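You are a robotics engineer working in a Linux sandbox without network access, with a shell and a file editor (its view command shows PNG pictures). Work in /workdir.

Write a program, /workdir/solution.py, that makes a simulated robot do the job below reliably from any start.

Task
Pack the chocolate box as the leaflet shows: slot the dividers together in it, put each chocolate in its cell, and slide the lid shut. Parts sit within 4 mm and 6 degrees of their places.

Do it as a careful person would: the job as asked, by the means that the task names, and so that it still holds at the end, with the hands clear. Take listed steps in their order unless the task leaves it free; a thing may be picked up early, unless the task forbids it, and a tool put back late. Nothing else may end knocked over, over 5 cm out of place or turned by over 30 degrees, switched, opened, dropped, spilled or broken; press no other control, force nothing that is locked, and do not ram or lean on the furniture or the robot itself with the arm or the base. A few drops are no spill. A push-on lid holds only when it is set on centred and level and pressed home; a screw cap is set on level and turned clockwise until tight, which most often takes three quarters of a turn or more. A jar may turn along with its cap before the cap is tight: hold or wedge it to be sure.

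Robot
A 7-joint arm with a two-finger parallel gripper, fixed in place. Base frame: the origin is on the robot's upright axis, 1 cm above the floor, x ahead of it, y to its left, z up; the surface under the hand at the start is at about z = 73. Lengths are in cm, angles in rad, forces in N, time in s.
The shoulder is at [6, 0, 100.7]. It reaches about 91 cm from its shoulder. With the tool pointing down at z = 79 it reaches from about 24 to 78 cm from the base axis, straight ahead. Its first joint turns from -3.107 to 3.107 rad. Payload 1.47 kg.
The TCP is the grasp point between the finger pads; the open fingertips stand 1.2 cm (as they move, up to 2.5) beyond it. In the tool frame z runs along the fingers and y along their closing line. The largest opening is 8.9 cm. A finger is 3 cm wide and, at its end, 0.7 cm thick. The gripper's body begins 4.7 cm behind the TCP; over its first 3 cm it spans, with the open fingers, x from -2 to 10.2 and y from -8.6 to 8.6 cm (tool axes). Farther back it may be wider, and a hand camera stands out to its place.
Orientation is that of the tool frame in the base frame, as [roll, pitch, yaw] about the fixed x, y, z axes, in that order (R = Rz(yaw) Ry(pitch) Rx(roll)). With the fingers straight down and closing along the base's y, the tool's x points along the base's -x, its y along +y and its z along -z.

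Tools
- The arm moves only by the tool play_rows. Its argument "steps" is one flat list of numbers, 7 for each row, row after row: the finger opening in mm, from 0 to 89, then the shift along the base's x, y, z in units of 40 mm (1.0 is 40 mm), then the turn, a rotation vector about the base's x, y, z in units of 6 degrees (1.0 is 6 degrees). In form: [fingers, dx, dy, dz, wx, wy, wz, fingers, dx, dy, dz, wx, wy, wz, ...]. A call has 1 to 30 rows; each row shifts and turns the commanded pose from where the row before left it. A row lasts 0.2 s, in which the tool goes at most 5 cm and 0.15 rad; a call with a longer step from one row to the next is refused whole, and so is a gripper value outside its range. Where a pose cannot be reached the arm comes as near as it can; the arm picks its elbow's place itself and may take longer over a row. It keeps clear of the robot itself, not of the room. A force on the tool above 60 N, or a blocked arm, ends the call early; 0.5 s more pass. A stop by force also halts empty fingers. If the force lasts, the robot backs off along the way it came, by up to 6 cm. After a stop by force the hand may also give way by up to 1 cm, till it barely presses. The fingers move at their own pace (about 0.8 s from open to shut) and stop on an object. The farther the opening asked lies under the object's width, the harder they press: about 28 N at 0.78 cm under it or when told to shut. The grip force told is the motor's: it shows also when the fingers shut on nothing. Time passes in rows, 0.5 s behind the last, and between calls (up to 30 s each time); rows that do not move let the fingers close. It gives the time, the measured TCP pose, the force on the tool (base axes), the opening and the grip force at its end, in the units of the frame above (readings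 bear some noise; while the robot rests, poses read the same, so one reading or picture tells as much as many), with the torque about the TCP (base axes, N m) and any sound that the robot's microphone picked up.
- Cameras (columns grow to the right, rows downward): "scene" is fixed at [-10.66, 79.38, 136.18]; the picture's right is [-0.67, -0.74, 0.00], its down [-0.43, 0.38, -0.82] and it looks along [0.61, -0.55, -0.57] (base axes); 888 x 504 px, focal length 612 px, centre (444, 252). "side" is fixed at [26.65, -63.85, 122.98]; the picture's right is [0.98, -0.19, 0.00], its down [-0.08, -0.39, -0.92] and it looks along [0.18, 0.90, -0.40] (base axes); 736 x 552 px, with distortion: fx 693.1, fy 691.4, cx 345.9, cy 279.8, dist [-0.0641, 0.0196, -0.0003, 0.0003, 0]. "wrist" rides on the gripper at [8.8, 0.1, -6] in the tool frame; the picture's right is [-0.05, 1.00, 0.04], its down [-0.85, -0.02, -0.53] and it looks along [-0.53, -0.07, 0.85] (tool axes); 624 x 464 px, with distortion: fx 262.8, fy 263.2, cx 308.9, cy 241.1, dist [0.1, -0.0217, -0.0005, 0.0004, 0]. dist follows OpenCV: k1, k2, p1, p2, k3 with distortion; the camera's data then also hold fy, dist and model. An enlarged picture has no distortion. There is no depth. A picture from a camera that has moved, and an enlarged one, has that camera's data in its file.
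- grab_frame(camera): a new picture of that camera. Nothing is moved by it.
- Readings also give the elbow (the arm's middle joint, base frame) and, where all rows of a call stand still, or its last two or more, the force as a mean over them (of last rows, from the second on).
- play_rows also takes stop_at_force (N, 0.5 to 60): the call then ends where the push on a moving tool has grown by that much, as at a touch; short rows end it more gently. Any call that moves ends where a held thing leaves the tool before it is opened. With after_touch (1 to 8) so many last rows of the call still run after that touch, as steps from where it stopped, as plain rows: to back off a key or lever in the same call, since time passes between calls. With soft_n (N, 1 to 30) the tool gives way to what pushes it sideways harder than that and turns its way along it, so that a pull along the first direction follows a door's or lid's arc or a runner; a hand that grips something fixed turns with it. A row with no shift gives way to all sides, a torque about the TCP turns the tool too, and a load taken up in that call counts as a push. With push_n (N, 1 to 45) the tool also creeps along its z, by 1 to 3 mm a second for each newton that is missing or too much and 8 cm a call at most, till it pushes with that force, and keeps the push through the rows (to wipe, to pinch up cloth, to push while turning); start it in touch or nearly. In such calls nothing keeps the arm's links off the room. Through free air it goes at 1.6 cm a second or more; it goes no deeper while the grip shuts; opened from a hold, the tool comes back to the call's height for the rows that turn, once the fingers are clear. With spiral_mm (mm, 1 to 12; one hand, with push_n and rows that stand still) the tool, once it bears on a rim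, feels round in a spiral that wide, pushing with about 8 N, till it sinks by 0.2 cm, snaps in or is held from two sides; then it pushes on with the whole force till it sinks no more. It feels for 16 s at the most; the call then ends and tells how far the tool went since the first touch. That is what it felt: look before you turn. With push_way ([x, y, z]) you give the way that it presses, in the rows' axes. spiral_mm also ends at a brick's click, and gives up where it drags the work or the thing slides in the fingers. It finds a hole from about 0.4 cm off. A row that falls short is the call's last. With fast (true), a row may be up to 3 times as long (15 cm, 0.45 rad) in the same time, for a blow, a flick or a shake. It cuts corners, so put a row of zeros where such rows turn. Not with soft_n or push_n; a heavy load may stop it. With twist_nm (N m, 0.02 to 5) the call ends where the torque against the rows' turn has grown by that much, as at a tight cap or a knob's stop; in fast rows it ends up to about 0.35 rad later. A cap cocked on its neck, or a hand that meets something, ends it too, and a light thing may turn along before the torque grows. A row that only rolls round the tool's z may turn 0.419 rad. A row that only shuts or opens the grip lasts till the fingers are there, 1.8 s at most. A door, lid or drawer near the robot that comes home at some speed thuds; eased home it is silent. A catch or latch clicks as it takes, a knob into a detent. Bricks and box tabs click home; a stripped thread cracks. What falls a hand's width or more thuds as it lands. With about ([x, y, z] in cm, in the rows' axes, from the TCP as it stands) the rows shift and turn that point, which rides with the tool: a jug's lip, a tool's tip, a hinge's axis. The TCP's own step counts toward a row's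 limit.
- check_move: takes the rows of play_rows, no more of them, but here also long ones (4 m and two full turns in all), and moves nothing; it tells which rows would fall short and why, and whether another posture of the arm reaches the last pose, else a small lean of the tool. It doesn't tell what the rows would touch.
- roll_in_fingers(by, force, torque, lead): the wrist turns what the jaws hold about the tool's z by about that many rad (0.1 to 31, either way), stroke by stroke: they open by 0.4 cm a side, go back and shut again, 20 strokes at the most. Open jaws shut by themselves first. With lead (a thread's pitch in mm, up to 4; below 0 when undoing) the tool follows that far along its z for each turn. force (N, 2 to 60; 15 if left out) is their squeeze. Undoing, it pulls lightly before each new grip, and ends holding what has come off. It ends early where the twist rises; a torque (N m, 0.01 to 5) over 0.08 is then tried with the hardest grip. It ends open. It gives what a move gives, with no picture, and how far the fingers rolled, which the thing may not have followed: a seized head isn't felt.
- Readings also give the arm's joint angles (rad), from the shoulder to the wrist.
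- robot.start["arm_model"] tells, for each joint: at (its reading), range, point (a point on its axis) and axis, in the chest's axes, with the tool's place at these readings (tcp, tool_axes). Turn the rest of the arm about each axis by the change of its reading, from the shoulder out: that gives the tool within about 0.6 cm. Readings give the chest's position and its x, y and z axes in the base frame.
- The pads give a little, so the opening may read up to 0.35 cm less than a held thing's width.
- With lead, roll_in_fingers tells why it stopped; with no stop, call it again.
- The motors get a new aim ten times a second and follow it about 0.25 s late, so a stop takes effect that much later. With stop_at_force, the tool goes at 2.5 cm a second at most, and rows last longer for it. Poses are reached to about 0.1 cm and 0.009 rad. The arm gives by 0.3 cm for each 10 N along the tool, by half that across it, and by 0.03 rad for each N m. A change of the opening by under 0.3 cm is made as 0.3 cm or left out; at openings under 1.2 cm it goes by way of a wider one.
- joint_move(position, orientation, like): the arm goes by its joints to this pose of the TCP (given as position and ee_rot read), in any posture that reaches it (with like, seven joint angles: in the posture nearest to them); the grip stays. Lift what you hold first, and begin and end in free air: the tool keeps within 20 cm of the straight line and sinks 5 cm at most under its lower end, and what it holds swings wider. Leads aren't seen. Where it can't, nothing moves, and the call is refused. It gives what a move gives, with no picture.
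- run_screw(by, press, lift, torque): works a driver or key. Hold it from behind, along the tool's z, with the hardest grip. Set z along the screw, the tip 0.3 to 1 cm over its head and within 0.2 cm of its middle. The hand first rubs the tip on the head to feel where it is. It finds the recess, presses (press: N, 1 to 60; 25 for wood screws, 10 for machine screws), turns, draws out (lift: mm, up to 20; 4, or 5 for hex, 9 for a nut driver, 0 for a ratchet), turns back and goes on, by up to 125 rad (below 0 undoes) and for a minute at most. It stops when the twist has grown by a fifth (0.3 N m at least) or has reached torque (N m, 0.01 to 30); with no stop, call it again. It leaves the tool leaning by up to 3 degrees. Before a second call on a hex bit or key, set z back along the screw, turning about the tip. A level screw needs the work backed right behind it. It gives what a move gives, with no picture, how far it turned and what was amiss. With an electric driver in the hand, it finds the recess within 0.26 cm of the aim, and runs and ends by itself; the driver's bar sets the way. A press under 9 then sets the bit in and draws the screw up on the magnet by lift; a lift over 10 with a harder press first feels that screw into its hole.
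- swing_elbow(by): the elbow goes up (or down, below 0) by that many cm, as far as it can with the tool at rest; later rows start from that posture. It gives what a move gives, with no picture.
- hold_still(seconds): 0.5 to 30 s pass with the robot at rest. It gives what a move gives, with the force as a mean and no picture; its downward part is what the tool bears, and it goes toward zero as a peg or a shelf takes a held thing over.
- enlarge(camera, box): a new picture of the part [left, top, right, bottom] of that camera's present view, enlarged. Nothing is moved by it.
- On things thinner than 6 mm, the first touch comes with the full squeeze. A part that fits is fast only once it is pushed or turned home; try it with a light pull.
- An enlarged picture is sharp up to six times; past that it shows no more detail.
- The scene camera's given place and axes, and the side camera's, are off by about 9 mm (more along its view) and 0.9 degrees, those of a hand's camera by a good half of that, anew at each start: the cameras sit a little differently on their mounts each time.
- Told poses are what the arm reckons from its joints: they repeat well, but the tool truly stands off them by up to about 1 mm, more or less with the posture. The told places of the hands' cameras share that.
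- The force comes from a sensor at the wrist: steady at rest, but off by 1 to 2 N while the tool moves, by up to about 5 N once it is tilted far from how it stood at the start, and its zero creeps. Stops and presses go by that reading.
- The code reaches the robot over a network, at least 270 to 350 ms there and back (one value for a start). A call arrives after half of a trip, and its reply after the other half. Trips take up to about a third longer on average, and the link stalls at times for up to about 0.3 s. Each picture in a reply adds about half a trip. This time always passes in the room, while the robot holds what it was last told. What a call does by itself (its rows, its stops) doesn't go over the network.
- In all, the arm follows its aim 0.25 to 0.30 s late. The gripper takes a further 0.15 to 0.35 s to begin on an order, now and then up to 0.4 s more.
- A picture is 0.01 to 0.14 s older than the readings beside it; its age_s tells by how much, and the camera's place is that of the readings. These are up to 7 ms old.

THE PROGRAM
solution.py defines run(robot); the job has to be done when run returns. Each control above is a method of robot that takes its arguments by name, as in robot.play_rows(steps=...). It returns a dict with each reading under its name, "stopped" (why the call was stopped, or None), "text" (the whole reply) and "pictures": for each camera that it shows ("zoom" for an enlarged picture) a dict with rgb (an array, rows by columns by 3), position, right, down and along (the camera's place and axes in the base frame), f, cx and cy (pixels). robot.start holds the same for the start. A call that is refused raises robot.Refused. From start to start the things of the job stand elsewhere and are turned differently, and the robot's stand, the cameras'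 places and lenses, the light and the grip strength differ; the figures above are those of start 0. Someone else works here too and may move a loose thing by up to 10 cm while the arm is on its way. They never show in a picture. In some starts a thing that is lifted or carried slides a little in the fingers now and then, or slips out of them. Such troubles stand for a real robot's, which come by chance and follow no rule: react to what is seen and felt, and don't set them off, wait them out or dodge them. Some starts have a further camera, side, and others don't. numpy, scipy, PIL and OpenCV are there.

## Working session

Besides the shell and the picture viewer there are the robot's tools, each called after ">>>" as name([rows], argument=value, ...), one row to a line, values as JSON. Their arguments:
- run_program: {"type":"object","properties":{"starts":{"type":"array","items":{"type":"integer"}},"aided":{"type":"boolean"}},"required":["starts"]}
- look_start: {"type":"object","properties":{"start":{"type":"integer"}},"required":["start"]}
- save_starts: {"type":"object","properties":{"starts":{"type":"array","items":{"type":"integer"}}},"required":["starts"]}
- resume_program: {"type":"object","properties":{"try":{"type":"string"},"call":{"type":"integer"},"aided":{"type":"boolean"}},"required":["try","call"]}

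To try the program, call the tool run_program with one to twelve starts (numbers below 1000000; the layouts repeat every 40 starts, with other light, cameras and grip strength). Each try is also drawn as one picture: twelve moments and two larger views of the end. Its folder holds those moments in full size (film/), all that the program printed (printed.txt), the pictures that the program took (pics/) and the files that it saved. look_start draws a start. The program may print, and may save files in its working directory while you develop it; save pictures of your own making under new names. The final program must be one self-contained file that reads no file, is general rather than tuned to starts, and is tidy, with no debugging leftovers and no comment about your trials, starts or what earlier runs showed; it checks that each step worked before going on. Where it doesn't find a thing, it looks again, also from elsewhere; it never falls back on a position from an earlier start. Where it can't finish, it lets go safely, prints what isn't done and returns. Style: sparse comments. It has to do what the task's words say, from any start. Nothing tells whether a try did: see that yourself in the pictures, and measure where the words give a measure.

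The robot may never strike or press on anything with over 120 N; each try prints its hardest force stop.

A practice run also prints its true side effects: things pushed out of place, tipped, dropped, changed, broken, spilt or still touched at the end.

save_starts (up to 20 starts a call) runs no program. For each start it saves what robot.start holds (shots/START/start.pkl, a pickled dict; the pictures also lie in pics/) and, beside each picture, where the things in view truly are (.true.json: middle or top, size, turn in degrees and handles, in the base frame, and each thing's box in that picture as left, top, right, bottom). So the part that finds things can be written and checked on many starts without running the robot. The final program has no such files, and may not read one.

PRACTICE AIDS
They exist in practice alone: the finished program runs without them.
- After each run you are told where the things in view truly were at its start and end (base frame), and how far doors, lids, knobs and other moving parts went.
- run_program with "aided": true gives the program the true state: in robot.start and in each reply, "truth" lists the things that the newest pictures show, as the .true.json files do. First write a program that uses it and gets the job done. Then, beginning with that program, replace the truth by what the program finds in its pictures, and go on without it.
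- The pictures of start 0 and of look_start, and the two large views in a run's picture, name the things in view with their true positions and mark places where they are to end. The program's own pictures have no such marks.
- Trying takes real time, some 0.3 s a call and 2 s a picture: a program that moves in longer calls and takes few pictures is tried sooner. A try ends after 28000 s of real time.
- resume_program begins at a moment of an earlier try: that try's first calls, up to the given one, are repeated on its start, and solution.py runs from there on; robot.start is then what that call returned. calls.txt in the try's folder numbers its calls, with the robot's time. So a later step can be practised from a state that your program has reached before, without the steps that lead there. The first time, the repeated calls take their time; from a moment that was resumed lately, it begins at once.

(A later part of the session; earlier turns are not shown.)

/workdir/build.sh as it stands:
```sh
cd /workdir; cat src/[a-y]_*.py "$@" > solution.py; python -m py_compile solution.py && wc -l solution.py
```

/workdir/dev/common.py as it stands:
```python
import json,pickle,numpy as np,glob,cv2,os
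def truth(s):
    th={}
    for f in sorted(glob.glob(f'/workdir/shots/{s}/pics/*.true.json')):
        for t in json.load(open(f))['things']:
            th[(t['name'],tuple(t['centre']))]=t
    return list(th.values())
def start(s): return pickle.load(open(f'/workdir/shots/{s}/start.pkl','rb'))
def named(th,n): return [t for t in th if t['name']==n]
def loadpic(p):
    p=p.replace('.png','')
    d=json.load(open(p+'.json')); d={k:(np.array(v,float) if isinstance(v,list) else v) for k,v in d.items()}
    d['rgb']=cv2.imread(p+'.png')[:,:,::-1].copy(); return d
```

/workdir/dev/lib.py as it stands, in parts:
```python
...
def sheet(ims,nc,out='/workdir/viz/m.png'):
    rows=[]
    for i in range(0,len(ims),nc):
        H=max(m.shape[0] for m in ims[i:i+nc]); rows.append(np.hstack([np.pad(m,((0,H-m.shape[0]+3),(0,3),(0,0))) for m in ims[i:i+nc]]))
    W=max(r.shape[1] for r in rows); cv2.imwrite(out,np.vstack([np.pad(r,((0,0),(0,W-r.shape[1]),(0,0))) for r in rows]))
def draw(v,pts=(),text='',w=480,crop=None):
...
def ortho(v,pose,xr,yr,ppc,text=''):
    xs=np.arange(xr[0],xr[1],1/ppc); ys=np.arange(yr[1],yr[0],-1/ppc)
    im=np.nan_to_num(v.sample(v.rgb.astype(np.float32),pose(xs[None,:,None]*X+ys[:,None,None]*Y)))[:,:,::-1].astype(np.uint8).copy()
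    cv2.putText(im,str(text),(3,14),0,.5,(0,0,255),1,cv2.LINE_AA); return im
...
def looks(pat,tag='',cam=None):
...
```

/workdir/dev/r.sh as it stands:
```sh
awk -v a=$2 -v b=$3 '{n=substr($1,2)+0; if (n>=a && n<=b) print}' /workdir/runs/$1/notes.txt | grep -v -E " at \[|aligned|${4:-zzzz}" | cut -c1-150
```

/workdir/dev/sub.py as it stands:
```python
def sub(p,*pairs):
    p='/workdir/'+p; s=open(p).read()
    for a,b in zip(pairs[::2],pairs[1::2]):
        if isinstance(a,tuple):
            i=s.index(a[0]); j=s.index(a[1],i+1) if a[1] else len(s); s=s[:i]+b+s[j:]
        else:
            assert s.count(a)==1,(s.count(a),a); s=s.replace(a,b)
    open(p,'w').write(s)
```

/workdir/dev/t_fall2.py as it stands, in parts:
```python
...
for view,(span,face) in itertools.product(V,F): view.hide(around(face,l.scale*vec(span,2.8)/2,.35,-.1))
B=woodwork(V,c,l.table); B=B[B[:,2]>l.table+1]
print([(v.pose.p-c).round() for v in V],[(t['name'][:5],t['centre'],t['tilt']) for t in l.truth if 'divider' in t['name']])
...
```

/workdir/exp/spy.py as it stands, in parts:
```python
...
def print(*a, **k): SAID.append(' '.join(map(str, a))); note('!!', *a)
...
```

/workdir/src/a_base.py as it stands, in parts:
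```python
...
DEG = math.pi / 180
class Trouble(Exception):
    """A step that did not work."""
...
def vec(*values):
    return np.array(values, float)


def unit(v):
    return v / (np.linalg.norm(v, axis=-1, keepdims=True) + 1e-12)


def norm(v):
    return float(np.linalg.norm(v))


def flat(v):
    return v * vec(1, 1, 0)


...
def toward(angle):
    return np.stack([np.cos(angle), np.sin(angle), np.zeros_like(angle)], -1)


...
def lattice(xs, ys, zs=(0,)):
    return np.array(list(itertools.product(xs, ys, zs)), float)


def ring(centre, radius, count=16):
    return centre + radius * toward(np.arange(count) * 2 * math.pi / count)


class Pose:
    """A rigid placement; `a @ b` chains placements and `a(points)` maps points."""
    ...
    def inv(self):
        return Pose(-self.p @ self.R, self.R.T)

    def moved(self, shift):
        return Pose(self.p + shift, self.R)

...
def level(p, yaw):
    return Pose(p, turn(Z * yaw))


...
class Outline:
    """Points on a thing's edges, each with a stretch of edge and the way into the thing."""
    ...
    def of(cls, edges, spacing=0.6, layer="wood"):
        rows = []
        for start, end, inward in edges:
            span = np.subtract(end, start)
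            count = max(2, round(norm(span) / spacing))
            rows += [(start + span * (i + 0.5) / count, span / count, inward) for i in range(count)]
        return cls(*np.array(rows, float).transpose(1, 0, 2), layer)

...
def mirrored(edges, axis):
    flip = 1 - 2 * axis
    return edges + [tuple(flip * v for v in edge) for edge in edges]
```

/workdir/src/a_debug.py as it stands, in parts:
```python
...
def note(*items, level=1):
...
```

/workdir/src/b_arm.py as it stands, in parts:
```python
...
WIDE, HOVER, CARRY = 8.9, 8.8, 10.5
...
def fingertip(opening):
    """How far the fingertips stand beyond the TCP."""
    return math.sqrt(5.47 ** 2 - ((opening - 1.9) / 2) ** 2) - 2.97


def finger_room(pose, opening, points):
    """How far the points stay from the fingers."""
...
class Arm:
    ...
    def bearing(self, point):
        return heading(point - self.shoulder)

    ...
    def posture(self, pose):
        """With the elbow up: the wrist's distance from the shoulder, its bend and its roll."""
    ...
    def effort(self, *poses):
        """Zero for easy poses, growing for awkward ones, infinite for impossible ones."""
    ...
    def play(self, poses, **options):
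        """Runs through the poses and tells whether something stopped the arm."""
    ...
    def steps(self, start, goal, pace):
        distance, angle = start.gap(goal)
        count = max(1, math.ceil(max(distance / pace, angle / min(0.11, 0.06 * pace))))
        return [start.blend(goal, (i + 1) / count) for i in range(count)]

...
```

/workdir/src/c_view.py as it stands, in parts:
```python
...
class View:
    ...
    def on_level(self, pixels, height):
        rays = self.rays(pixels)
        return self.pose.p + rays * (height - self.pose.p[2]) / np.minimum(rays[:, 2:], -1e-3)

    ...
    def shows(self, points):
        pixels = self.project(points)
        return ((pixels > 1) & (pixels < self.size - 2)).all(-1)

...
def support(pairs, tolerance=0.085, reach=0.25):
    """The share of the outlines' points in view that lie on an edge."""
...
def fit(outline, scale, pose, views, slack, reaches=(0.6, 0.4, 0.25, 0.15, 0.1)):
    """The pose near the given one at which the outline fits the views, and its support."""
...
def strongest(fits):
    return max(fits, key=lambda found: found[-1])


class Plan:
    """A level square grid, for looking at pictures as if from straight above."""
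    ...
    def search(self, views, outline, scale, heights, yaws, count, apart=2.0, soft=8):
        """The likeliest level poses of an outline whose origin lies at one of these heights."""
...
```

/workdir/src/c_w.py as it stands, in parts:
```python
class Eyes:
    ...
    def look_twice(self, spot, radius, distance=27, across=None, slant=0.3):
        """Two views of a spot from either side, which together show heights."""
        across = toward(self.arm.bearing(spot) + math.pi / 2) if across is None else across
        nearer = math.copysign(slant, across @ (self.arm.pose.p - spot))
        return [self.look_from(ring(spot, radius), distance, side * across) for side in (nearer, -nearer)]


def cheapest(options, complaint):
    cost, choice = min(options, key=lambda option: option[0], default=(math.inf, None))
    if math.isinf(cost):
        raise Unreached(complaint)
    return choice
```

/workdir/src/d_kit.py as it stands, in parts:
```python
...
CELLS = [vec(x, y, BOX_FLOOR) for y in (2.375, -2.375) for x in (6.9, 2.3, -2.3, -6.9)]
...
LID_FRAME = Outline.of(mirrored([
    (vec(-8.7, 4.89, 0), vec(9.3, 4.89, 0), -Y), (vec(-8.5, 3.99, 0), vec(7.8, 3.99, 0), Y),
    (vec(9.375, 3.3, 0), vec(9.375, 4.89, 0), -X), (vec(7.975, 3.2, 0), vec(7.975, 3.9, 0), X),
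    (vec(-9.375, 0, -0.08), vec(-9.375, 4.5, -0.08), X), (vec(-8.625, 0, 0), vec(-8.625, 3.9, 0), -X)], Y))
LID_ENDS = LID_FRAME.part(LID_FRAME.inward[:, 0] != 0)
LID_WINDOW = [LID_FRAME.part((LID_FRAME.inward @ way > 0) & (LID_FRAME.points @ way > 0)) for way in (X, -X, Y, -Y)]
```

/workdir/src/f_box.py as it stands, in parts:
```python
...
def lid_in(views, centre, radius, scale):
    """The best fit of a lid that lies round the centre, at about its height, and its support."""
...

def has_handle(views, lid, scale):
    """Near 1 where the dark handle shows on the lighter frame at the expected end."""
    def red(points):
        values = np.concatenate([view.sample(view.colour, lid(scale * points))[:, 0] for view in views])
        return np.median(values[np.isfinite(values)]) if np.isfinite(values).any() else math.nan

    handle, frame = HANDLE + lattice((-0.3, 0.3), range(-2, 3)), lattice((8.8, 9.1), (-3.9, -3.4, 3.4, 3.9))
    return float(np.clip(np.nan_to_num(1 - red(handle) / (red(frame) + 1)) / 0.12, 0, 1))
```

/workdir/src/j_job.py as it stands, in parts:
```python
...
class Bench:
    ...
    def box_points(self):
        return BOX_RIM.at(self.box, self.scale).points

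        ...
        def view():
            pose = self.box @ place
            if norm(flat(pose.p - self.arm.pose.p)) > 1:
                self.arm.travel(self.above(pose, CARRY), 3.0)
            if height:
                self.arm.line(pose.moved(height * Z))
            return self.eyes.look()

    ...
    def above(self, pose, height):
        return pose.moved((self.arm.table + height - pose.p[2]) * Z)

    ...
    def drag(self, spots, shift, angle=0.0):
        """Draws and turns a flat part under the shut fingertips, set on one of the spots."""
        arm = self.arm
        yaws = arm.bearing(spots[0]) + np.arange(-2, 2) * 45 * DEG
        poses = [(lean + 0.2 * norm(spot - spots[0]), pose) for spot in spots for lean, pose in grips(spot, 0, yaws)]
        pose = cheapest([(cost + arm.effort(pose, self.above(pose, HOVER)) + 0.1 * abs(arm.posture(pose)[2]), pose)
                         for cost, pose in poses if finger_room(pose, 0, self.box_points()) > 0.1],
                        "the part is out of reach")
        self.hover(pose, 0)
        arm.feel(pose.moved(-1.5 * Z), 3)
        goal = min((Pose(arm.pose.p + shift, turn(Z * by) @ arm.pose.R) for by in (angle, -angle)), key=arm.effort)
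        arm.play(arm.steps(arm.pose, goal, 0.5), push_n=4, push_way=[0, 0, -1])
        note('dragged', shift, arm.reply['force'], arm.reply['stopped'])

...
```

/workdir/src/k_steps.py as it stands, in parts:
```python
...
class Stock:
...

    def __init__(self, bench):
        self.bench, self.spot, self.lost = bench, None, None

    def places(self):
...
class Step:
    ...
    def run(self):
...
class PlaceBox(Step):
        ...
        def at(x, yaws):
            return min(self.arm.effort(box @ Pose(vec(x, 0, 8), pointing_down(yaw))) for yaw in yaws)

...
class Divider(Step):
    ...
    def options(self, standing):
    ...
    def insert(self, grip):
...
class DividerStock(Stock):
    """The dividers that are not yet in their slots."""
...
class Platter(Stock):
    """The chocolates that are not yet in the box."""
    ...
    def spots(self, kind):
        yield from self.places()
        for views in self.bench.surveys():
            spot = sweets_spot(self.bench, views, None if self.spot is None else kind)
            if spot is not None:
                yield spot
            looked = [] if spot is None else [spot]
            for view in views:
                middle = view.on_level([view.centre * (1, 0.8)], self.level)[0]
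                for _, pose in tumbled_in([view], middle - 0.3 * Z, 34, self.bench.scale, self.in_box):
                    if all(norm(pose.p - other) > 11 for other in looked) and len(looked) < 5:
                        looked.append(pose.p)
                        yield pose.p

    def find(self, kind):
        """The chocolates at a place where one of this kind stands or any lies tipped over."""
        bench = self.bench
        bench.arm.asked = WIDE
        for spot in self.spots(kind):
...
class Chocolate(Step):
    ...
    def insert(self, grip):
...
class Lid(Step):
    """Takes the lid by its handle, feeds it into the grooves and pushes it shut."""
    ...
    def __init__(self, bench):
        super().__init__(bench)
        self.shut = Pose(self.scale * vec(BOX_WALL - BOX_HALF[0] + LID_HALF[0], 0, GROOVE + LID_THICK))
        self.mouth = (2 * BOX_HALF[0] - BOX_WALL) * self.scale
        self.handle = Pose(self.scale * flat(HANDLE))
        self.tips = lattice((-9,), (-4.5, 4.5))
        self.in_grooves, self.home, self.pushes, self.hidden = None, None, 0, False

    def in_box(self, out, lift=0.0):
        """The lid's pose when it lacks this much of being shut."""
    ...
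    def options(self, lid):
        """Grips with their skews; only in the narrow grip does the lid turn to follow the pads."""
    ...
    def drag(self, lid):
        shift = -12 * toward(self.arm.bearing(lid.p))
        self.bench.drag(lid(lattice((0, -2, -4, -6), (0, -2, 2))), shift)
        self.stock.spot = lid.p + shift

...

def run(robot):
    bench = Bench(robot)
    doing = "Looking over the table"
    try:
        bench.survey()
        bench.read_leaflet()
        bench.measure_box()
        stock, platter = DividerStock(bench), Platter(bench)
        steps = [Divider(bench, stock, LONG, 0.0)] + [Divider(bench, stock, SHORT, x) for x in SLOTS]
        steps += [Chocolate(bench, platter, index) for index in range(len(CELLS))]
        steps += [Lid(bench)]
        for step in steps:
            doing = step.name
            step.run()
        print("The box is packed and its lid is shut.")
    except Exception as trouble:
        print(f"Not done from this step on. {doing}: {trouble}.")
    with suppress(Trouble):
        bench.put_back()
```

View /workdir/viz/m.png

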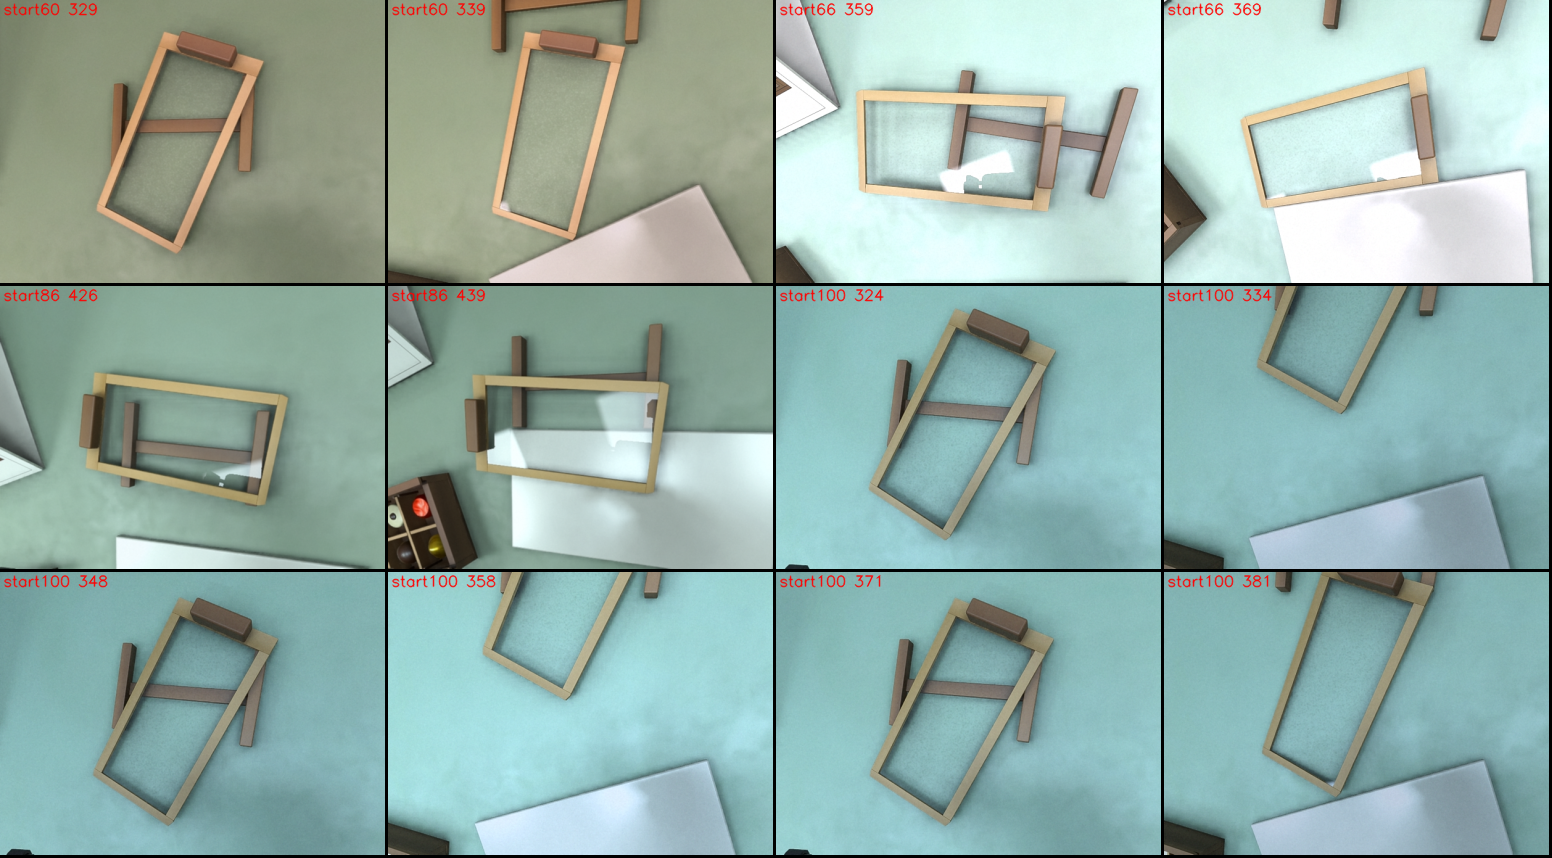

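```bash
cd /workdir/dev && export OMP_NUM_THREADS=1 OPENBLAS_NUM_THREADS=1 && grep -n "class Outline" -A30 ../src/*.py | cut -d- -f3- ; cat > t_rest.py <<'E'
from lib import *
ims=[]
l=[l for l in looks('063_start66','Lid.find')][1]
t={t['name']:t for t in l.truth}['lid rest']
for h in (1.3,0.4):
    P=level(vec(*t['centre'][:2],l.table+h*l.scale),t['yaw']*DEG)
    print(np.array(t['size'])/l.scale,P.inv()(l.view.pose.p))
    ims.append(ortho(l.view,P,(-9*l.scale,9*l.scale),(-6*l.scale,6*l.scale),30/l.scale,h))
sheet(ims,2,'/workdir/viz/rest.png')
E
python t_rest.py
```

```text
../src/a_base.py:120:class Outline:
    """Points on a thing's edges, each with a stretch of edge and the way into the thing."""

    def __init__(self, points, along, inward, layer="wood"):
        self.points, self.along, self.inward, self.layer = points, along, inward, layer

    @classmethod
    def of(cls, edges, spacing=0.6, layer="wood"):
        rows = []
        for start, end, inward in edges:
            span = np.subtract(end, start)
            count = max(2, round(norm(span) / spacing))
            rows += [(start + span * (i + 0.5) / count, span / count, inward) for i in range(count)]
        return cls(*np.array(rows, float).transpose(1, 0, 2), layer)

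    def at(self, pose, scale=1.0):
        return Outline(pose(self.points * scale), scale * self.along @ pose.R.T,
                       self.inward @ pose.R.T, self.layer)

    def part(self, keep):
        return Outline(self.points[keep], self.along[keep], self.inward[keep], self.layer)


def mirrored(edges, axis):
    flip = 1 - 2 * axis
    return edges + [tuple(flip * v for v in edge) for edge in edges]


[14.175  8.755  1.147] [ 1.024 -0.265 26.611]
[14.175  8.755  1.147] [ 1.024 -0.265 27.474]
```

View /workdir/viz/rest.png

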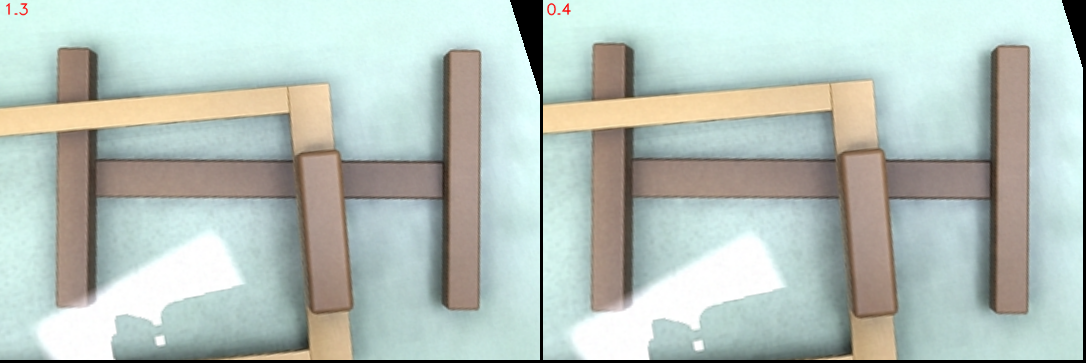

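```bash
cd /workdir && python - <<'E'
import sys; sys.path.insert(0,'dev')
from sub import sub
sub('src/d_kit.py','''for way in (X, -X, Y, -Y)]
''','''for way in (X, -X, Y, -Y)]
REST = Outline.of(mirrored(mirrored([
    (vec(7.1, 0, 0.8), vec(7.1, 4.3, 0.8), -X), (vec(6.1, 4.35, 0.8), vec(7, 4.35, 0.8), -Y),
    (vec(0, 0.62, 0), vec(5.6, 0.62, 0), -Y)], X), Y))
''')
sub('src/f_box.py','''def has_handle(''','''def rest_in(views, centre, table, scale):
    """The best fit of the lid's rest round the centre, by the middle of its tie, and its support."""
    guesses = Plan(centre, 22, 0.3).search(views, REST, scale, [table + 0.4], np.arange(0, 180, 3) * DEG, 6)
    return strongest([(Pose(centre), 0)] + [fit(REST, size * scale, guess, views, (1, 1, 0, 0, 0, 0.1))
                                            for guess in guesses for size in np.arange(0.94, 1.1, 0.02)])


def has_handle(''')
E
cd dev; export OMP_NUM_THREADS=1 OPENBLAS_NUM_THREADS=1; cat > t_rest2.py <<'E'
from lib import *
from multiprocessing import Pool
def one(run):
    S=list(itertools.islice(looks(run,'Lid.find'),2))
    if len(S)<2: return None
    l=S[1]; T={t['name']:t for t in l.truth}
    if 'lid rest' not in T or 'sliding lid' not in T: return None
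    t=T['lid rest']; p,s=rest_in([s.view for s in S],vec(*T['sliding lid']['centre']),l.table,l.scale)
    return '%s %.2f:%.1f(%.2f)'%(run[9:],s,norm(p.p[:2]-t['centre'][:2]),t['size'][0]/l.scale/14.2)
runs=[d.split('/')[-2] for d in sorted(glob.glob('/workdir/runs/0[56]*/looks.pkl')) if d.split('/')[-2][:3] in('058','063','064')]
with Pool(4) as P: print('; '.join(filter(None,P.map(one,runs))))
E
time python t_rest2.py
```

```text
66 0.77:0.2(1.00); 67 0.65:0.8(1.07); 68 0.70:0.1(0.92); 69 0.38:0.2(0.90); 70 0.57:0.3(0.92); 71 0.90:0.1(1.02); 72 0.89:0.1(0.97); 73 0.44:0.7(0.88); 75 0.53:0.2(0.91); 76 0.53:0.5(0.88); 77 0.67:0.1(0.98); 66 0.78:0.1(1.00); 74 0.76:0.1(0.97); 80 0.84:0.0(0.93); 81 0.76:0.2(0.97); 82 0.72:0.1(1.02); 83 0.86:0.1(0.98); 84 0.78:0.0(0.99); 85 0.87:0.1(0.97); 86 0.83:0.1(0.99); 87 0.72:0.0(0.93); 88 0.69:0.1(0.99); 89 0.78:0.1(0.96); 100 0.89:0.0(0.98); 101 0.47:0.5(0.88); 90 0.31:5.5(0.89); 91 0.67:0.2(0.92); 92 0.81:0.0(0.99); 93 0.69:0.1(0.97); 94 0.90:0.1(1.02); 96 0.38:4.9(0.91); 98 0.82:0.1(0.97); 99 0.80:0.1(0.97)
real	0m13.379s
user	0m25.343s
sys	0m0.306s
```

```bash
cd /workdir && python - <<'E'
import sys; sys.path.insert(0,'dev')
from sub import sub
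sub('src/f_box.py','''def rest_in(views, centre, table, scale):''','''def rest_in(views, centre, table):''',
'''    guesses = Plan(centre, 22, 0.3).search(views, REST, scale, [table + 0.4], np.arange(0, 180, 3) * DEG, 6)
    return strongest([(Pose(centre), 0)] + [fit(REST, size * scale, guess, views, (1, 1, 0, 0, 0, 0.1))
                                            for guess in guesses for size in np.arange(0.94, 1.1, 0.02)])
''','''    plan, fits = Plan(centre, 22, 0.3), [(Pose(centre), 0)]
    for size in np.arange(0.84, 1.06, 0.02):
        for guess in plan.search(views, REST, size, [table + 0.4], np.arange(0, 180, 4) * DEG, 3):
            fits.append(fit(REST, size, guess, views, (1, 1, 0, 0, 0, 0.1)))
    return strongest(fits)
''')
sub('dev/t_rest2.py',"l.table,l.scale)","l.table)")
sub('src/k_steps.py',
'''        self.in_grooves, self.home, self.pushes, self.hidden = None, None, 0, False
''','''        self.in_grooves, self.home, self.pushes, self.hidden = None, None, 0, False
        self.rest = rest
''',
'''    def __init__(self, bench):
        super().__init__(bench)
        self.shut =''','''    def __init__(self, bench, rest):
        super().__init__(bench)
        self.shut =''',
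'''            if spot is not None:
                views = self.eyes.look_twice(spot, 13)
                lid, score = strongest(lid_in(views, flat(spot) + (self.arm.table + height) * Z, 12, self.scale)
                                       for height in (1.2, 3.8))
                note('lid', score, level=2)
                if score > 0.65:
                    self.stock.spot = lid.p
                    return lid
        raise Trouble("the lid is not to be seen")
''','''            if spot is not None:
                lid, score = self.look(spot)
                if score > 0.65 and norm(flat(lid.p - spot)) > 6:
                    lid, score = self.look(lid.p)
                if score > 0.65:
                    self.stock.spot = lid.p
                    return lid
        raise Trouble("the lid is not to be seen")

    def look(self, spot):
        views = self.eyes.look_twice(spot, 13)
        return strongest(lid_in(views, flat(spot) + (self.arm.table + height) * Z, 12, self.scale)
                         for height in (1.2, 3.8))
''',
'''        shift = -12 * toward(self.arm.bearing(lid.p))
        self.bench.drag(''','''        """Draws a lid that lies out of reach nearer, no farther than a good grip needs."""
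        shifts = -np.arange(12, 5, -2)[:, None] * toward(self.arm.bearing(lid.p))
        shift = min(shifts, key=lambda by: norm(by) + min(cost for cost, _ in self.options(lid.moved(by))))
        self.rest.remember(lid.p)
        self.bench.drag(''',
'''def run(robot):''','''class Rest(Step):
    """Slides the lid's rest back if it came along when the lid was drawn nearer."""

    name, tries = "Putting the lid's rest back", 3

    def __init__(self, bench):
        super().__init__(bench)
        self.home = self.pose = None

    def look(self, spot):
        self.arm.asked = WIDE
        pose, score = rest_in(self.eyes.look_twice(spot, 17, 30), spot, self.arm.table)
        note('rest', score, pose.p)
        return pose if score > 0.5 else None

    def remember(self, spot):
        self.home = self.home or self.look(spot)

    def done(self):
        if self.home is None:
            return True
        self.pose = self.look(self.home.p - (4 + self.attempt) * toward(self.arm.bearing(self.home.p)))
        if self.pose is None:
            raise Trouble("the rest is not to be seen")
        return norm(self.pose.p - self.home.p) < 3.5

    def act(self):
        if self.pose:
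            way = self.home.p - self.pose.p
            self.bench.drag(self.pose(lattice((0, -2, 2), (0,))), way - 1.5 * unit(way))


def run(robot):''',
'''        stock, platter = DividerStock(bench), Platter(bench)
''','''        stock, platter, rest = DividerStock(bench), Platter(bench), Rest(bench)
''',
'''[Lid(bench)]''','''[Lid(bench, rest), rest]''')
E
cd dev; export OMP_NUM_THREADS=1 OPENBLAS_NUM_THREADS=1; python t_rest2.py | sed 's/([0-9.]*)//g'; cat > t_100.py <<'E'
from lib import *
A=list(looks('064_start100','Lid.find'))
for i in range(0,len(A)-1,2):
    S=A[i:i+2]; l=S[0]; spot=np.mean([s.view.on_level([s.view.size/2],l.table+1.2)[0] for s in S],0)
    lid,sc=strongest(lid_in([s.view for s in S],flat(spot)+(l.table+h)*Z,12,l.scale) for h in (1.2,3.8))
    print(l.call,spot,lid.p,round(lid.yaw/DEG),round(sc,2),round(norm(flat(lid.p-spot)),1),[s.view.shows(LID_FRAME.at(lid,l.scale).points).mean().round(2) for s in S])
E
python t_100.py; sed -n 1,72p ../src/c_w.py | grep -n "def look_twice" -A14
```

```text
66 0.78:0.2; 67 0.91:0.1; 68 0.69:0.1; 69 0.60:0.1; 70 0.85:0.1; 71 0.90:0.1; 72 0.75:0.2; 73 0.92:0.1; 75 0.90:0.1; 76 0.83:0.0; 77 0.36:4.7; 66 0.78:0.1; 74 0.77:0.1; 80 0.76:0.1; 81 0.75:0.2; 82 0.87:0.1; 83 0.87:0.1; 84 0.88:0.0; 85 0.94:0.1; 86 0.82:0.1; 87 0.84:0.1; 88 0.72:0.1; 89 0.79:0.0; 100 0.80:0.0; 101 0.74:0.2; 90 0.34:7.0; 91 0.74:0.0; 92 0.62:0.0; 93 0.69:0.1; 94 0.90:0.1; 96 0.62:0.0; 98 0.84:0.1; 99 0.70:0.1
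322 [81.013 36.609 75.741] [81.098 36.449 76.12 ] 0 0.98 0.2 [1.0, 1.0]
332 [70.577 31.402 75.741] [80.853 36.358 76.049] -180 0.93 11.4 [0.42, 0.43]
346 [80.838 36.472 75.741] [80.848 36.362 76.1  ] 0 0.98 0.1 [1.0, 1.0]
356 [70.324 31.326 75.741] [80.591 36.275 76.124] -180 0.93 11.4 [0.42, 0.43]
369 [80.631 36.398 75.741] [80.602 36.288 76.139] 0 1.0 0.1 [1.0, 1.0]
379 [70.066 31.196 75.741] [72.011 32.938 75.581] 5 0.98 2.6 [0.96, 0.97]
59:    def look_twice(self, spot, radius, distance=27, across=None, slant=0.3):
60-        """Two views of a spot from either side, which together show heights."""
61-        across = toward(self.arm.bearing(spot) + math.pi / 2) if across is None else across
62-        nearer = math.copysign(slant, across @ (self.arm.pose.p - spot))
63-        return [self.look_from(ring(spot, radius), distance, side * across) for side in (nearer, -nearer)]
64-
65-
66-def cheapest(options, complaint):
67-    cost, choice = min(options, key=lambda option: option[0], default=(math.inf, None))
68-    if math.isinf(cost):
69-        raise Unreached(complaint)
70-    return choice
71-
72-
```

```bash
cd /workdir/dev && export OMP_NUM_THREADS=1 OPENBLAS_NUM_THREADS=1 && cat > t_100b.py <<'E'
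from lib import *
for run,calls in (('064_start100',(327,351,374)),('042_start60',(332,))):
    C=pickle.load(open('/workdir/runs/%s/calls.pkl'%run,'rb')); K=pickle.load(open('/workdir/runs/%s/looks.pkl'%run,'rb')); table=K[-1]['table']
    for c in calls:
        for k in range(c-1,c+2):
            r=C[k-1]; P=Pose(r['position'],Rotation.from_euler('xyz',r['ee_rot']).as_matrix())
            print(run[4:],k,(P(fingertip(0)*Z)-table*Z).round(2),round(P.tilt/DEG),r['force'],r['opening'],(r['stopped'] or '')[:70])
E
python t_100b.py
```

```text
start100 326 [75.15 34.39  1.23] 20 [0.8, -1.2, 0.5] 0.0 stopped in row 13: the force on the tool changed by as much as was ask
start100 327 [64.44 29.27  0.5 ] 20 [3.1, 0.6, 4.0] 0.0 
start100 328 [64.33 29.09  7.83] 20 [0.6, -0.9, -0.4] 8.87 
start100 350 [74.81 34.35  1.22] 20 [0.5, -1.0, 0.3] 0.0 stopped in row 13: the force on the tool changed by as much as was ask
start100 351 [64.27 29.15  0.52] 21 [2.5, 0.0, 3.7] 0.0 
start100 352 [64.07 29.05  7.83] 20 [0.8, -0.8, -0.4] 8.87 
start100 373 [74.61 34.23  1.19] 20 [0.4, -0.9, -0.1] 0.0 stopped in row 13: the force on the tool changed by as much as was ask
start100 374 [63.84 29.03  0.67] 20 [1.7, 0.0, 1.8] 0.0 
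start100 375 [63.79 28.94  8.15] 20 [0.7, -0.5, -0.8] 8.87 
start60 331 [75.18 34.36  1.26] 20 [-0.3, 0.5, 0.6] 0.0 stopped in row 13: the force on the tool changed by as much as was ask
start60 332 [64.47 29.09  0.93] 20 [1.6, 1.1, 2.7] 0.0 
start60 333 [64.41 29.07  8.05] 20 [0.4, 0.5, 0.2] 8.88 
```

```bash
cd /workdir && python - <<'E'
import sys; sys.path.insert(0,'dev')
from sub import sub
sub('src/j_job.py','''        pose = cheapest([(cost + arm.effort(pose, self.above(pose, HOVER)) + 0.1 * abs(arm.posture(pose)[2]), pose)
                         for cost, pose in poses if finger_room(pose, 0, self.box_points()) > 0.1],
                        "the part is out of reach")
''','''        pose = cheapest([(cost + arm.effort(pose, self.above(pose, HOVER), self.above(pose.moved(shift), HOVER))
                          + 0.1 * abs(arm.posture(pose)[2]), pose)
                         for cost, pose in poses if finger_room(pose, 0, self.box_points()) > 0.1],
                        "the part is out of reach")
''','''        arm.play(arm.steps(arm.pose, goal, 0.5), push_n=4''','''        arm.play(6 * [arm.pose] + arm.steps(arm.pose, goal, 0.5), push_n=4''')
E
bash build.sh exp/spy.py
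```

```text
2531 solution.py
```

>>> run_program(starts=[166,100,106,126], aided=true)

```text
start 166: the program ran to its end; ended at 944 s after 462 calls; force stops 0; side effects: none; picture: runs/073_start166/film.png
truly, at the start (base frame, cm): chocolate box middle [55.8, 27.8, 77.3], turned -60.0 degrees; long divider middle [45.0, 59.7, 77.0], turned 24.0 degrees; short divider middle [43.4, 57.0, 77.0], turned -152.0 degrees; short divider middle [45.2, 53.7, 77.0], turned -152.0 degrees; short divider middle [46.9, 50.4, 77.0], turned -152.0 degrees; dark chocolate truffle middle [64.3, 9.9, 76.9], turned 101.0 degrees; gold foil praline middle [70.6, 6.5, 77.0], turned 114.0 degrees; white chocolate praline middle [71.7, 12.7, 76.6], turned -16.0 degrees; red foil praline middle [67.6, -6.8, 76.7], turned -136.0 degrees; white chocolate praline middle [66.3, 5.1, 76.6], turned 100.0 degrees; red foil praline middle [74.1, -2.5, 76.7], turned -87.0 degrees; dark chocolate truffle middle [65.7, 0.8, 76.9], turned -53.0 degrees; gold foil praline middle [73.3, 2.6, 77.0], turned -45.0 degrees; sliding lid middle [85.0, 13.0, 77.3], turned 96.0 degrees; chocolate platter middle [69.4, 3.6, 75.3], turned -77.0 degrees
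truly, at the end (base frame, cm): chocolate box middle [55.5, 29.3, 77.3], turned -59.0 degrees; long divider middle [55.5, 29.2, 76.9], turned -59.0 degrees; short divider middle [55.5, 29.2, 76.9], turned -149.0 degrees; short divider middle [57.8, 25.4, 76.9], turned -149.0 degrees; short divider middle [53.1, 33.1, 76.9], turned -149.0 degrees; dark chocolate truffle middle [53.8, 36.2, 76.8], turned 178.0 degrees; gold foil praline middle [57.0, 22.3, 76.9], turned -176.0 degrees; white chocolate praline middle [58.7, 28.5, 76.5], turned -2.0 degrees; red foil praline middle [61.1, 24.6, 76.6], turned -151.0 degrees; white chocolate praline middle [50.1, 33.7, 76.5], turned 88.0 degrees; red foil praline middle [52.4, 30.0, 76.6], turned -52.0 degrees; dark chocolate truffle middle [54.8, 26.1, 76.8], turned -79.0 degrees; gold foil praline middle [56.3, 32.2, 76.9], turned 32.0 degrees; sliding lid middle [55.7, 28.9, 79.6], turned -59.0 degrees; chocolate platter middle [66.1, 2.2, 75.3], turned -69.0 degrees; lid rest middle [82.6, 11.2, 75.6], turned -69.0 degrees
2 troubles; The box is packed and its lid is shut.

start 100: the program ran to its end; ended at 1013 s after 494 calls; force stops 0; side effects: none; picture: runs/073_start100/film.png
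truly, at the start (base frame, cm): chocolate box middle [42.2, 43.8, 76.8], turned -69.0 degrees; long divider middle [28.6, 71.3, 76.5], turned 10.0 degrees; short divider middle [29.0, 65.6, 76.5], turned -163.0 degrees; short divider middle [30.1, 62.0, 76.5], turned -163.0 degrees; short divider middle [31.2, 58.5, 76.5], turned 17.0 degrees; dark chocolate truffle middle [52.0, 28.0, 76.4], turned -108.0 degrees; gold foil praline middle [62.5, 28.7, 76.6], turned 167.0 degrees; white chocolate praline middle [57.1, 26.2, 76.2], turned 132.0 degrees; red foil praline middle [66.2, 13.2, 76.3], turned 33.0 degrees; white chocolate praline middle [60.9, 21.1, 76.2], turned -44.0 degrees; red foil praline middle [68.8, 20.6, 76.3], turned -136.0 degrees; dark chocolate truffle middle [56.8, 30.9, 76.4], turned 170.0 degrees; gold foil praline middle [64.0, 24.2, 76.6], turned 99.0 degrees; sliding lid middle [81.2, 36.5, 76.7], turned 0.0 degrees; chocolate platter middle [61.7, 23.8, 74.8], turned -44.0 degrees
truly, at the end (base frame, cm): chocolate box middle [41.3, 47.1, 76.8], turned -68.0 degrees; long divider middle [41.3, 47.1, 76.4], turned 112.0 degrees; short divider middle [43.0, 42.9, 76.4], turned -158.0 degrees; short divider middle [41.3, 47.1, 76.4], turned -158.0 degrees; short divider middle [39.6, 51.3, 76.4], turned 22.0 degrees; dark chocolate truffle middle [41.0, 54.3, 76.3], turned -88.0 degrees; gold foil praline middle [42.7, 50.1, 76.4], turned 116.0 degrees; white chocolate praline middle [36.7, 52.5, 76.0], turned 93.0 degrees; red foil praline middle [46.0, 41.9, 76.1], turned 174.0 degrees; white chocolate praline middle [44.4, 46.0, 76.0], turned -43.0 degrees; red foil praline middle [38.4, 48.5, 76.1], turned -112.0 degrees;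 dark chocolate truffle middle [39.9, 44.1, 76.3], turned 126.0 degrees; gold foil praline middle [41.6, 39.9, 76.4], turned 147.0 degrees; sliding lid middle [41.4, 46.8, 79.1], turned -68.0 degrees; lid rest middle [83.1, 36.9, 75.1], turned -69.0 degrees; chocolate platter middle [61.6, 23.7, 74.8], turned -44.0 degrees
6 troubles; The box is packed and its lid is shut.

start 106: the program ran to its end; ended at 877 s after 451 calls; force stops 0; side effects: none; picture: runs/073_start106/film.png
truly, at the start (base frame, cm): chocolate box middle [28.6, 59.7, 76.9], turned 109.0 degrees; long divider middle [3.3, 78.0, 76.5], turned 57.0 degrees; short divider middle [7.7, 75.8, 76.5], turned -121.0 degrees; short divider middle [9.9, 71.8, 76.5], turned -128.0 degrees; short divider middle [12.8, 70.3, 76.5], turned -122.0 degrees; dark chocolate truffle middle [41.4, 40.8, 76.5], turned -4.0 degrees; gold foil praline middle [44.3, 45.7, 76.7], turned 170.0 degrees; white chocolate praline middle [43.6, 35.7, 76.3], turned 44.0 degrees; red foil praline middle [52.8, 28.8, 76.4], turned -169.0 degrees; white chocolate praline middle [51.2, 40.1, 76.3], turned 32.0 degrees; red foil praline middle [58.6, 32.0, 76.4], turned 46.0 degrees; dark chocolate truffle middle [48.9, 32.0, 76.5], turned -28.0 degrees; gold foil praline middle [55.5, 36.4, 76.7], turned 106.0 degrees; sliding lid middle [62.1, 52.9, 76.8], turned -55.0 degrees; chocolate platter middle [50.1, 36.3, 74.9], turned -43.0 degrees
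truly, at the end (base frame, cm): chocolate box middle [29.9, 59.6, 76.9], turned 169.0 degrees; long divider middle [29.9, 59.6, 76.5], turned -11.0 degrees; short divider middle [34.2, 58.8, 76.5], turned -101.0 degrees; short divider middle [29.9, 59.6, 76.5], turned -101.0 degrees; short divider middle [25.5, 60.4, 76.5], turned -101.0 degrees; dark chocolate truffle middle [35.8, 56.3, 76.4], turned 78.0 degrees; gold foil praline middle [31.6, 57.1, 76.5], turned -156.0 degrees; white chocolate praline middle [27.2, 57.9, 76.1], turned 82.0 degrees; red foil praline middle [32.5, 61.6, 76.2], turned -120.0 degrees; white chocolate praline middle [36.9, 60.8, 76.1], turned 23.0 degrees; red foil praline middle [23.0, 58.6, 76.2], turned 49.0 degrees; dark chocolate truffle middle [28.1, 62.4, 76.4], turned 42.0 degrees; gold foil praline middle [23.6, 63.1, 76.5], turned -167.0 degrees; sliding lid middle [29.5, 59.7, 79.2], turned 169.0 degrees; chocolate platter middle [50.1, 36.3, 74.9], turned -43.0 degrees; lid rest middle [67.7, 48.5, 75.2], turned -61.0 degrees
0 troubles; The box is packed and its lid is shut.

start 126: the program ran to its end; ended at 2798 s after 1060 calls; force stops 0; side effects: none; picture: runs/073_start126/film.png
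truly, at the start (base frame, cm): chocolate box middle [55.8, 27.8, 77.3], turned -60.0 degrees; long divider middle [45.0, 59.7, 77.0], turned 24.0 degrees; short divider middle [43.4, 57.0, 77.0], turned -152.0 degrees; short divider middle [45.2, 53.7, 77.0], turned -152.0 degrees; short divider middle [46.9, 50.4, 77.0], turned -152.0 degrees; dark chocolate truffle middle [64.3, 9.9, 76.9], turned 101.0 degrees; gold foil praline middle [70.6, 6.5, 77.0], turned 114.0 degrees; white chocolate praline middle [71.7, 12.7, 76.6], turned -16.0 degrees; red foil praline middle [67.6, -6.8, 76.7], turned -136.0 degrees; white chocolate praline middle [66.3, 5.1, 76.6], turned 100.0 degrees; red foil praline middle [74.1, -2.5, 76.7], turned -87.0 degrees; dark chocolate truffle middle [65.7, 0.8, 76.9], turned -53.0 degrees; gold foil praline middle [73.3, 2.6, 77.0], turned -45.0 degrees; sliding lid middle [85.0, 13.0, 77.3], turned 96.0 degrees; divider block middle [44.3, 55.4, 75.7], turned -62.0 degrees
truly, at the end (base frame, cm): chocolate box middle [55.7, 28.1, 77.3], turned -59.0 degrees; long divider middle [55.7, 28.1, 76.9], turned -59.0 degrees; short divider middle [53.4, 32.0, 76.9], turned -148.0 degrees; short divider middle [58.1, 24.2, 76.9], turned -149.0 degrees; short divider middle [55.7, 28.1, 76.9], turned -149.0 degrees; dark chocolate truffle middle [54.2, 35.1, 76.8], turned 160.0 degrees; gold foil praline middle [57.3, 21.1, 76.9], turned -173.0 degrees; white chocolate praline middle [58.9, 27.4, 76.5], turned -5.0 degrees; red foil praline middle [61.1, 23.2, 76.6], turned -151.0 degrees; white chocolate praline middle [66.3, 5.1, 76.6], turned 100.0 degrees; red foil praline middle [74.1, -2.5, 76.7], turned -87.0 degrees; dark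 chocolate truffle middle [65.7, 0.8, 76.9], turned -53.0 degrees; gold foil praline middle [56.4, 31.4, 76.9], turned 17.0 degrees; sliding lid middle [85.0, 13.0, 77.3], turned 96.0 degrees; chocolate platter middle [69.4, 3.6, 75.3], turned -77.0 degrees; lid rest middle [83.9, 11.5, 75.6], turned -80.0 degrees
11 troubles; Not done from this step on. Chocolate 5 (gold): it did not work after several attempts.
```

```bash
cd /workdir/dev && export OMP_NUM_THREADS=1 OPENBLAS_NUM_THREADS=1; python judge.py 073 | cut -c1-170; for s in 166 100; do echo == $s; grep -E "!!|dragged| rest |lid grip|nudge" ../runs/073_start$s/notes.txt | cut -c1-110; done; echo == 126; grep -E "Chocolate 5|nudge|drop" ../runs/073_start126/notes.txt | cut -c1-110 | sed -n 5,22p
```

```text
073_start100 OK  div 0.05/0 choc 0.21/0 lid 0.03/0
     #69 !! Short divider 1: the part slipped out of the fingers.
     #82 !! Short divider 1: the fingers did not get hold of the part.
     #377 dragged [-9.00 -4.37 -0.000] [1.10 -0.60 1.20] None
     #386 !! The lid: the lid is no longer where it was.
     #395 !! The lid: the lid is no longer where it was.
073_start106 OK  div 0.08/0 choc 0.29/0 lid 0.10/0
     #369 dragged [-4.36 -4.13 -0.000] [0.90 1.00 3.40] None
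073_start126 BAD div 0.08/0 choc 10.26/0 lid 32.77/24
     #73 !! Short divider 1: the part slipped out of the fingers.
     #125 blocked [0.06 -0.007 2.57] [0.20 0.20 0.40]
     #292 !! Chocolate 3 (gold): the chocolate is not seen to sit right in its cell.
     #298 !! Chocolate 3 (gold): the chocolate is not seen to sit right in its cell.
     #438 !! Chocolate 5 (gold): no gold chocolate is to be seen.
073_start166 OK  div 0.11/0 choc 0.25/0 lid 0.13/0
     #108 !! Short divider 2: the part slipped out of the fingers.
     #352 dragged [-9.87 -1.61 -0.000] [2.90 -0.30 4.20] None
     #364 !! The lid: the part slipped out of the fingers.
     #457 dragged [7.97 0.83 0.000] [0.70 -0.70 4.70] None
== 166
#108 !! Short divider 2: the part slipped out of the fingers.
#349 rest 0.86 [83.87 11.40 75.43]
#352 dragged [-9.87 -1.61 -0.000] [2.90 -0.30 4.20] None
#359 lid grip 4.91 0.000 0 0.17
#364 !! The lid: the part slipped out of the fingers.
#376 lid grip 4.91 0.000 0 0.35
#454 rest 0.86 [74.40 10.41 75.43]
#457 dragged [7.97 0.83 0.000] [0.70 -0.70 4.70] None
#462 rest 0.94 [82.58 11.21 75.43]
#462 !! The box is packed and its lid is shut.
== 100
#69 !! Short divider 1: the part slipped out of the fingers.
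#82 !! Short divider 1: the fingers did not get hold of the part.
#320 nudge -0.05 0.03 2.60 0.20
#321 nudged [-0.03 0.04 0.020] [-0.20 -0.40 2.00] -0.40
#374 rest 0.81 [82.91 36.78 74.93]
#377 dragged [-9.00 -4.37 -0.000] [1.10 -0.60 1.20] None
#384 lid grip 4.89 35.00 0 3.91
#386 !! The lid: the lid is no longer where it was.
#393 lid grip 4.89 35.00 0 3.97
#395 !! The lid: the lid is no longer where it was.
#402 lid grip 4.89 35.00 0 4.11
#404 !! The lid: the lid is no longer where it was.
#412 lid grip 4.89 35.00 0 4.08
#414 !! The lid: the lid is no longer where it was.
#423 lid grip 4.89 35.00 0 4.17
#494 rest 0.90 [83.06 36.83 74.93]
#494 !! The box is packed and its lid is shut.
== 126
#334 drop [0.04 0.010 0.012] None 11.00 0.30 1.54 -0.92
#338 Chocolate 5 (gold) 1.00 False [0.03 0.06 -0.000]
#438 !! Chocolate 5 (gold): no gold chocolate is to be seen.
#440 Chocolate 5 (gold) 1.00 False [0.02 0.06 -0.000]
#517 !! Chocolate 5 (gold): no gold chocolate is to be seen.
#519 Chocolate 5 (gold) 1.00 False [0.02 0.07 -0.000]
#604 !! Chocolate 5 (gold): no gold chocolate is to be seen.
#606 Chocolate 5 (gold) 1.00 False [0.02 0.06 -0.000]
#700 !! Chocolate 5 (gold): no gold chocolate is to be seen.
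#702 Chocolate 5 (gold) 1.00 False [0.016 0.07 -0.000]
#794 !! Chocolate 5 (gold): no gold chocolate is to be seen.
#796 Chocolate 5 (gold) 1.00 False [0.02 0.06 -0.000]
#872 !! Chocolate 5 (gold): no gold chocolate is to be seen.
#874 Chocolate 5 (gold) 1.00 False [0.03 0.06 -0.000]
#960 !! Chocolate 5 (gold): no gold chocolate is to be seen.
#962 Chocolate 5 (gold) 0.96 False [0.03 0.06 -0.000]
#1058 !! Chocolate 5 (gold): no gold chocolate is to be seen.
#1060 Chocolate 5 (gold) 1.00 False [-0.002 0.08 -0.000]
```

```bash
cd /workdir/dev && export OMP_NUM_THREADS=1 OPENBLAS_NUM_THREADS=1; grep -n "def kind_at" -A32 ../src/h_sweets.py; cat t_kind4.py; bash r.sh 073_start100 384 430 | grep hover; cat > t_126.py <<'E'
from lib import *
ims=[]
for l in looks('073_start126','Chocolate.done'):
    if l.call in (338,440,606):
        c=l.box(l.scale*CELLS[4]); ims.append(draw(l.view,text=l.call,w=300,crop=ring(c+Z,4.5)))
for l in itertools.islice(looks('073_start100','Lid.fetch'),1): ims.append(draw(l.view,text=l.call,w=480))
sheet(ims,4)
E
python t_126.py
```

```text
38:def kind_at(views, pose, scale):
39-    """The kind of standing chocolate whose colour the views show at this place, if any."""
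40-    spots = np.vstack([pose(scale * ring(1.85 * Z, radius)) for radius in (0.6, 0.85, 1.1, 1.2)])
41-    matches = colour_matches(np.vstack([view.sample(view.colour, spots) for view in views]))
42-    if len(matches["red"]) < 25:
43-        return None
44-    enough = {"gold": 0.33, "dark": 0.65, "red": 0.2, "white": 0.6}
45-    return next((kind for kind, least in enough.items() if matches[kind].mean() > least), None)
46-
47-
48-def fit_chocolate(views, kind, scale, pose, heave=0.0, reach=0.8):
49-    """A chocolate's pose near the given one, and its support."""
50-    def scene(x):
51-        return [(view, silhouette(kind, scale, pose.moved(x), view)) for view in views]
52-
53-    steps = np.linspace(-reach, reach, 21)
54-    shifts = lattice(steps, steps, np.arange(-heave, heave + 0.01, 0.2))
55-    strength = np.mean([edge_strength(*pair, shifts) for pair in scene(0)], 0)
56-    pose = pose.moved(shifts[strength.argmax()])
57-    best = adjust(scene, (0.2, 0.2, heave / 2), (0.2, 0.15))
58-    if DEBUG: STRENGTH.append(strength.max())
59-    return pose.moved(best), support(scene(best), 0.1, 0.2) * min(1.0, strength.max() / 0.65)
60-
61-
62-def round_things(views, centre, radius, scale):
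63-    """Poses on the centre's level under the round things of a chocolate's size, the clearest first."""
64-    plan, grain = Plan(centre, radius + 2, 0.16), 0
65-    for view in views:
66-        colour = cv2.GaussianBlur(plan.picture(view, view.colour, centre[2] + 1.3 * scale), (0, 0), 1.0)
67-        dy, dx = np.gradient(colour, axis=(0, 1))
68-        xx, xy, yy = (dx * dx).sum(2), (dx * dy).sum(2), (dy * dy).sum(2)
69-        grain = grain + np.nan_to_num(np.dstack([xx - yy, 2 * xy]) / (xx + yy + 25)[..., None])
70-    angles = np.arange(60) * 6 * DEG
from lib import *
from collections import Counter
O=pickle.load(open('kind3.pkl','rb')); K=list(PROFILES)
for o in O: o['col']=o['col'][np.isfinite(o['col']).all(1)]
O=[o for o in O if len(o['col'])>=40]
def old(c):
    m=colour_matches(c); k,s=strongest((k,m[k].mean()/l) for k,l in {"red": 0.2, "gold": 0.35, "white": 0.6, "dark": 0.7}.items()); return k if s>1 else None
def conf(f):
    for tag in('find','done','survey'): print(tag,sum(o['tag']==tag for o in O),dict(Counter((o['kind'],f(o['col'])) for o in O if o['tag']==tag and f(o['col'])!=o['kind'])))
if __name__=='__main__':
  conf(old)
  for k in K:
    M=np.array([[colour_matches(o['col'])[j].mean() for j in K] for o in O if o['kind']==k and o['tag']!='survey'])
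    print(k,*['%s %s'%(j,np.percentile(M[:,i],[0,.5,5] if j==k else [95,99.5,100]).round(2)) for i,j in enumerate(K)])
  B=[o for o in O if o['tag']!='survey' and old(o['col'])!=o['kind']]
  sheet([o['im'] for o in B[:48]],12)
#386 hover 0.53
#395 hover 0.53
#404 hover 0.53
#414 hover 0.53
#425 hover 0.57
```

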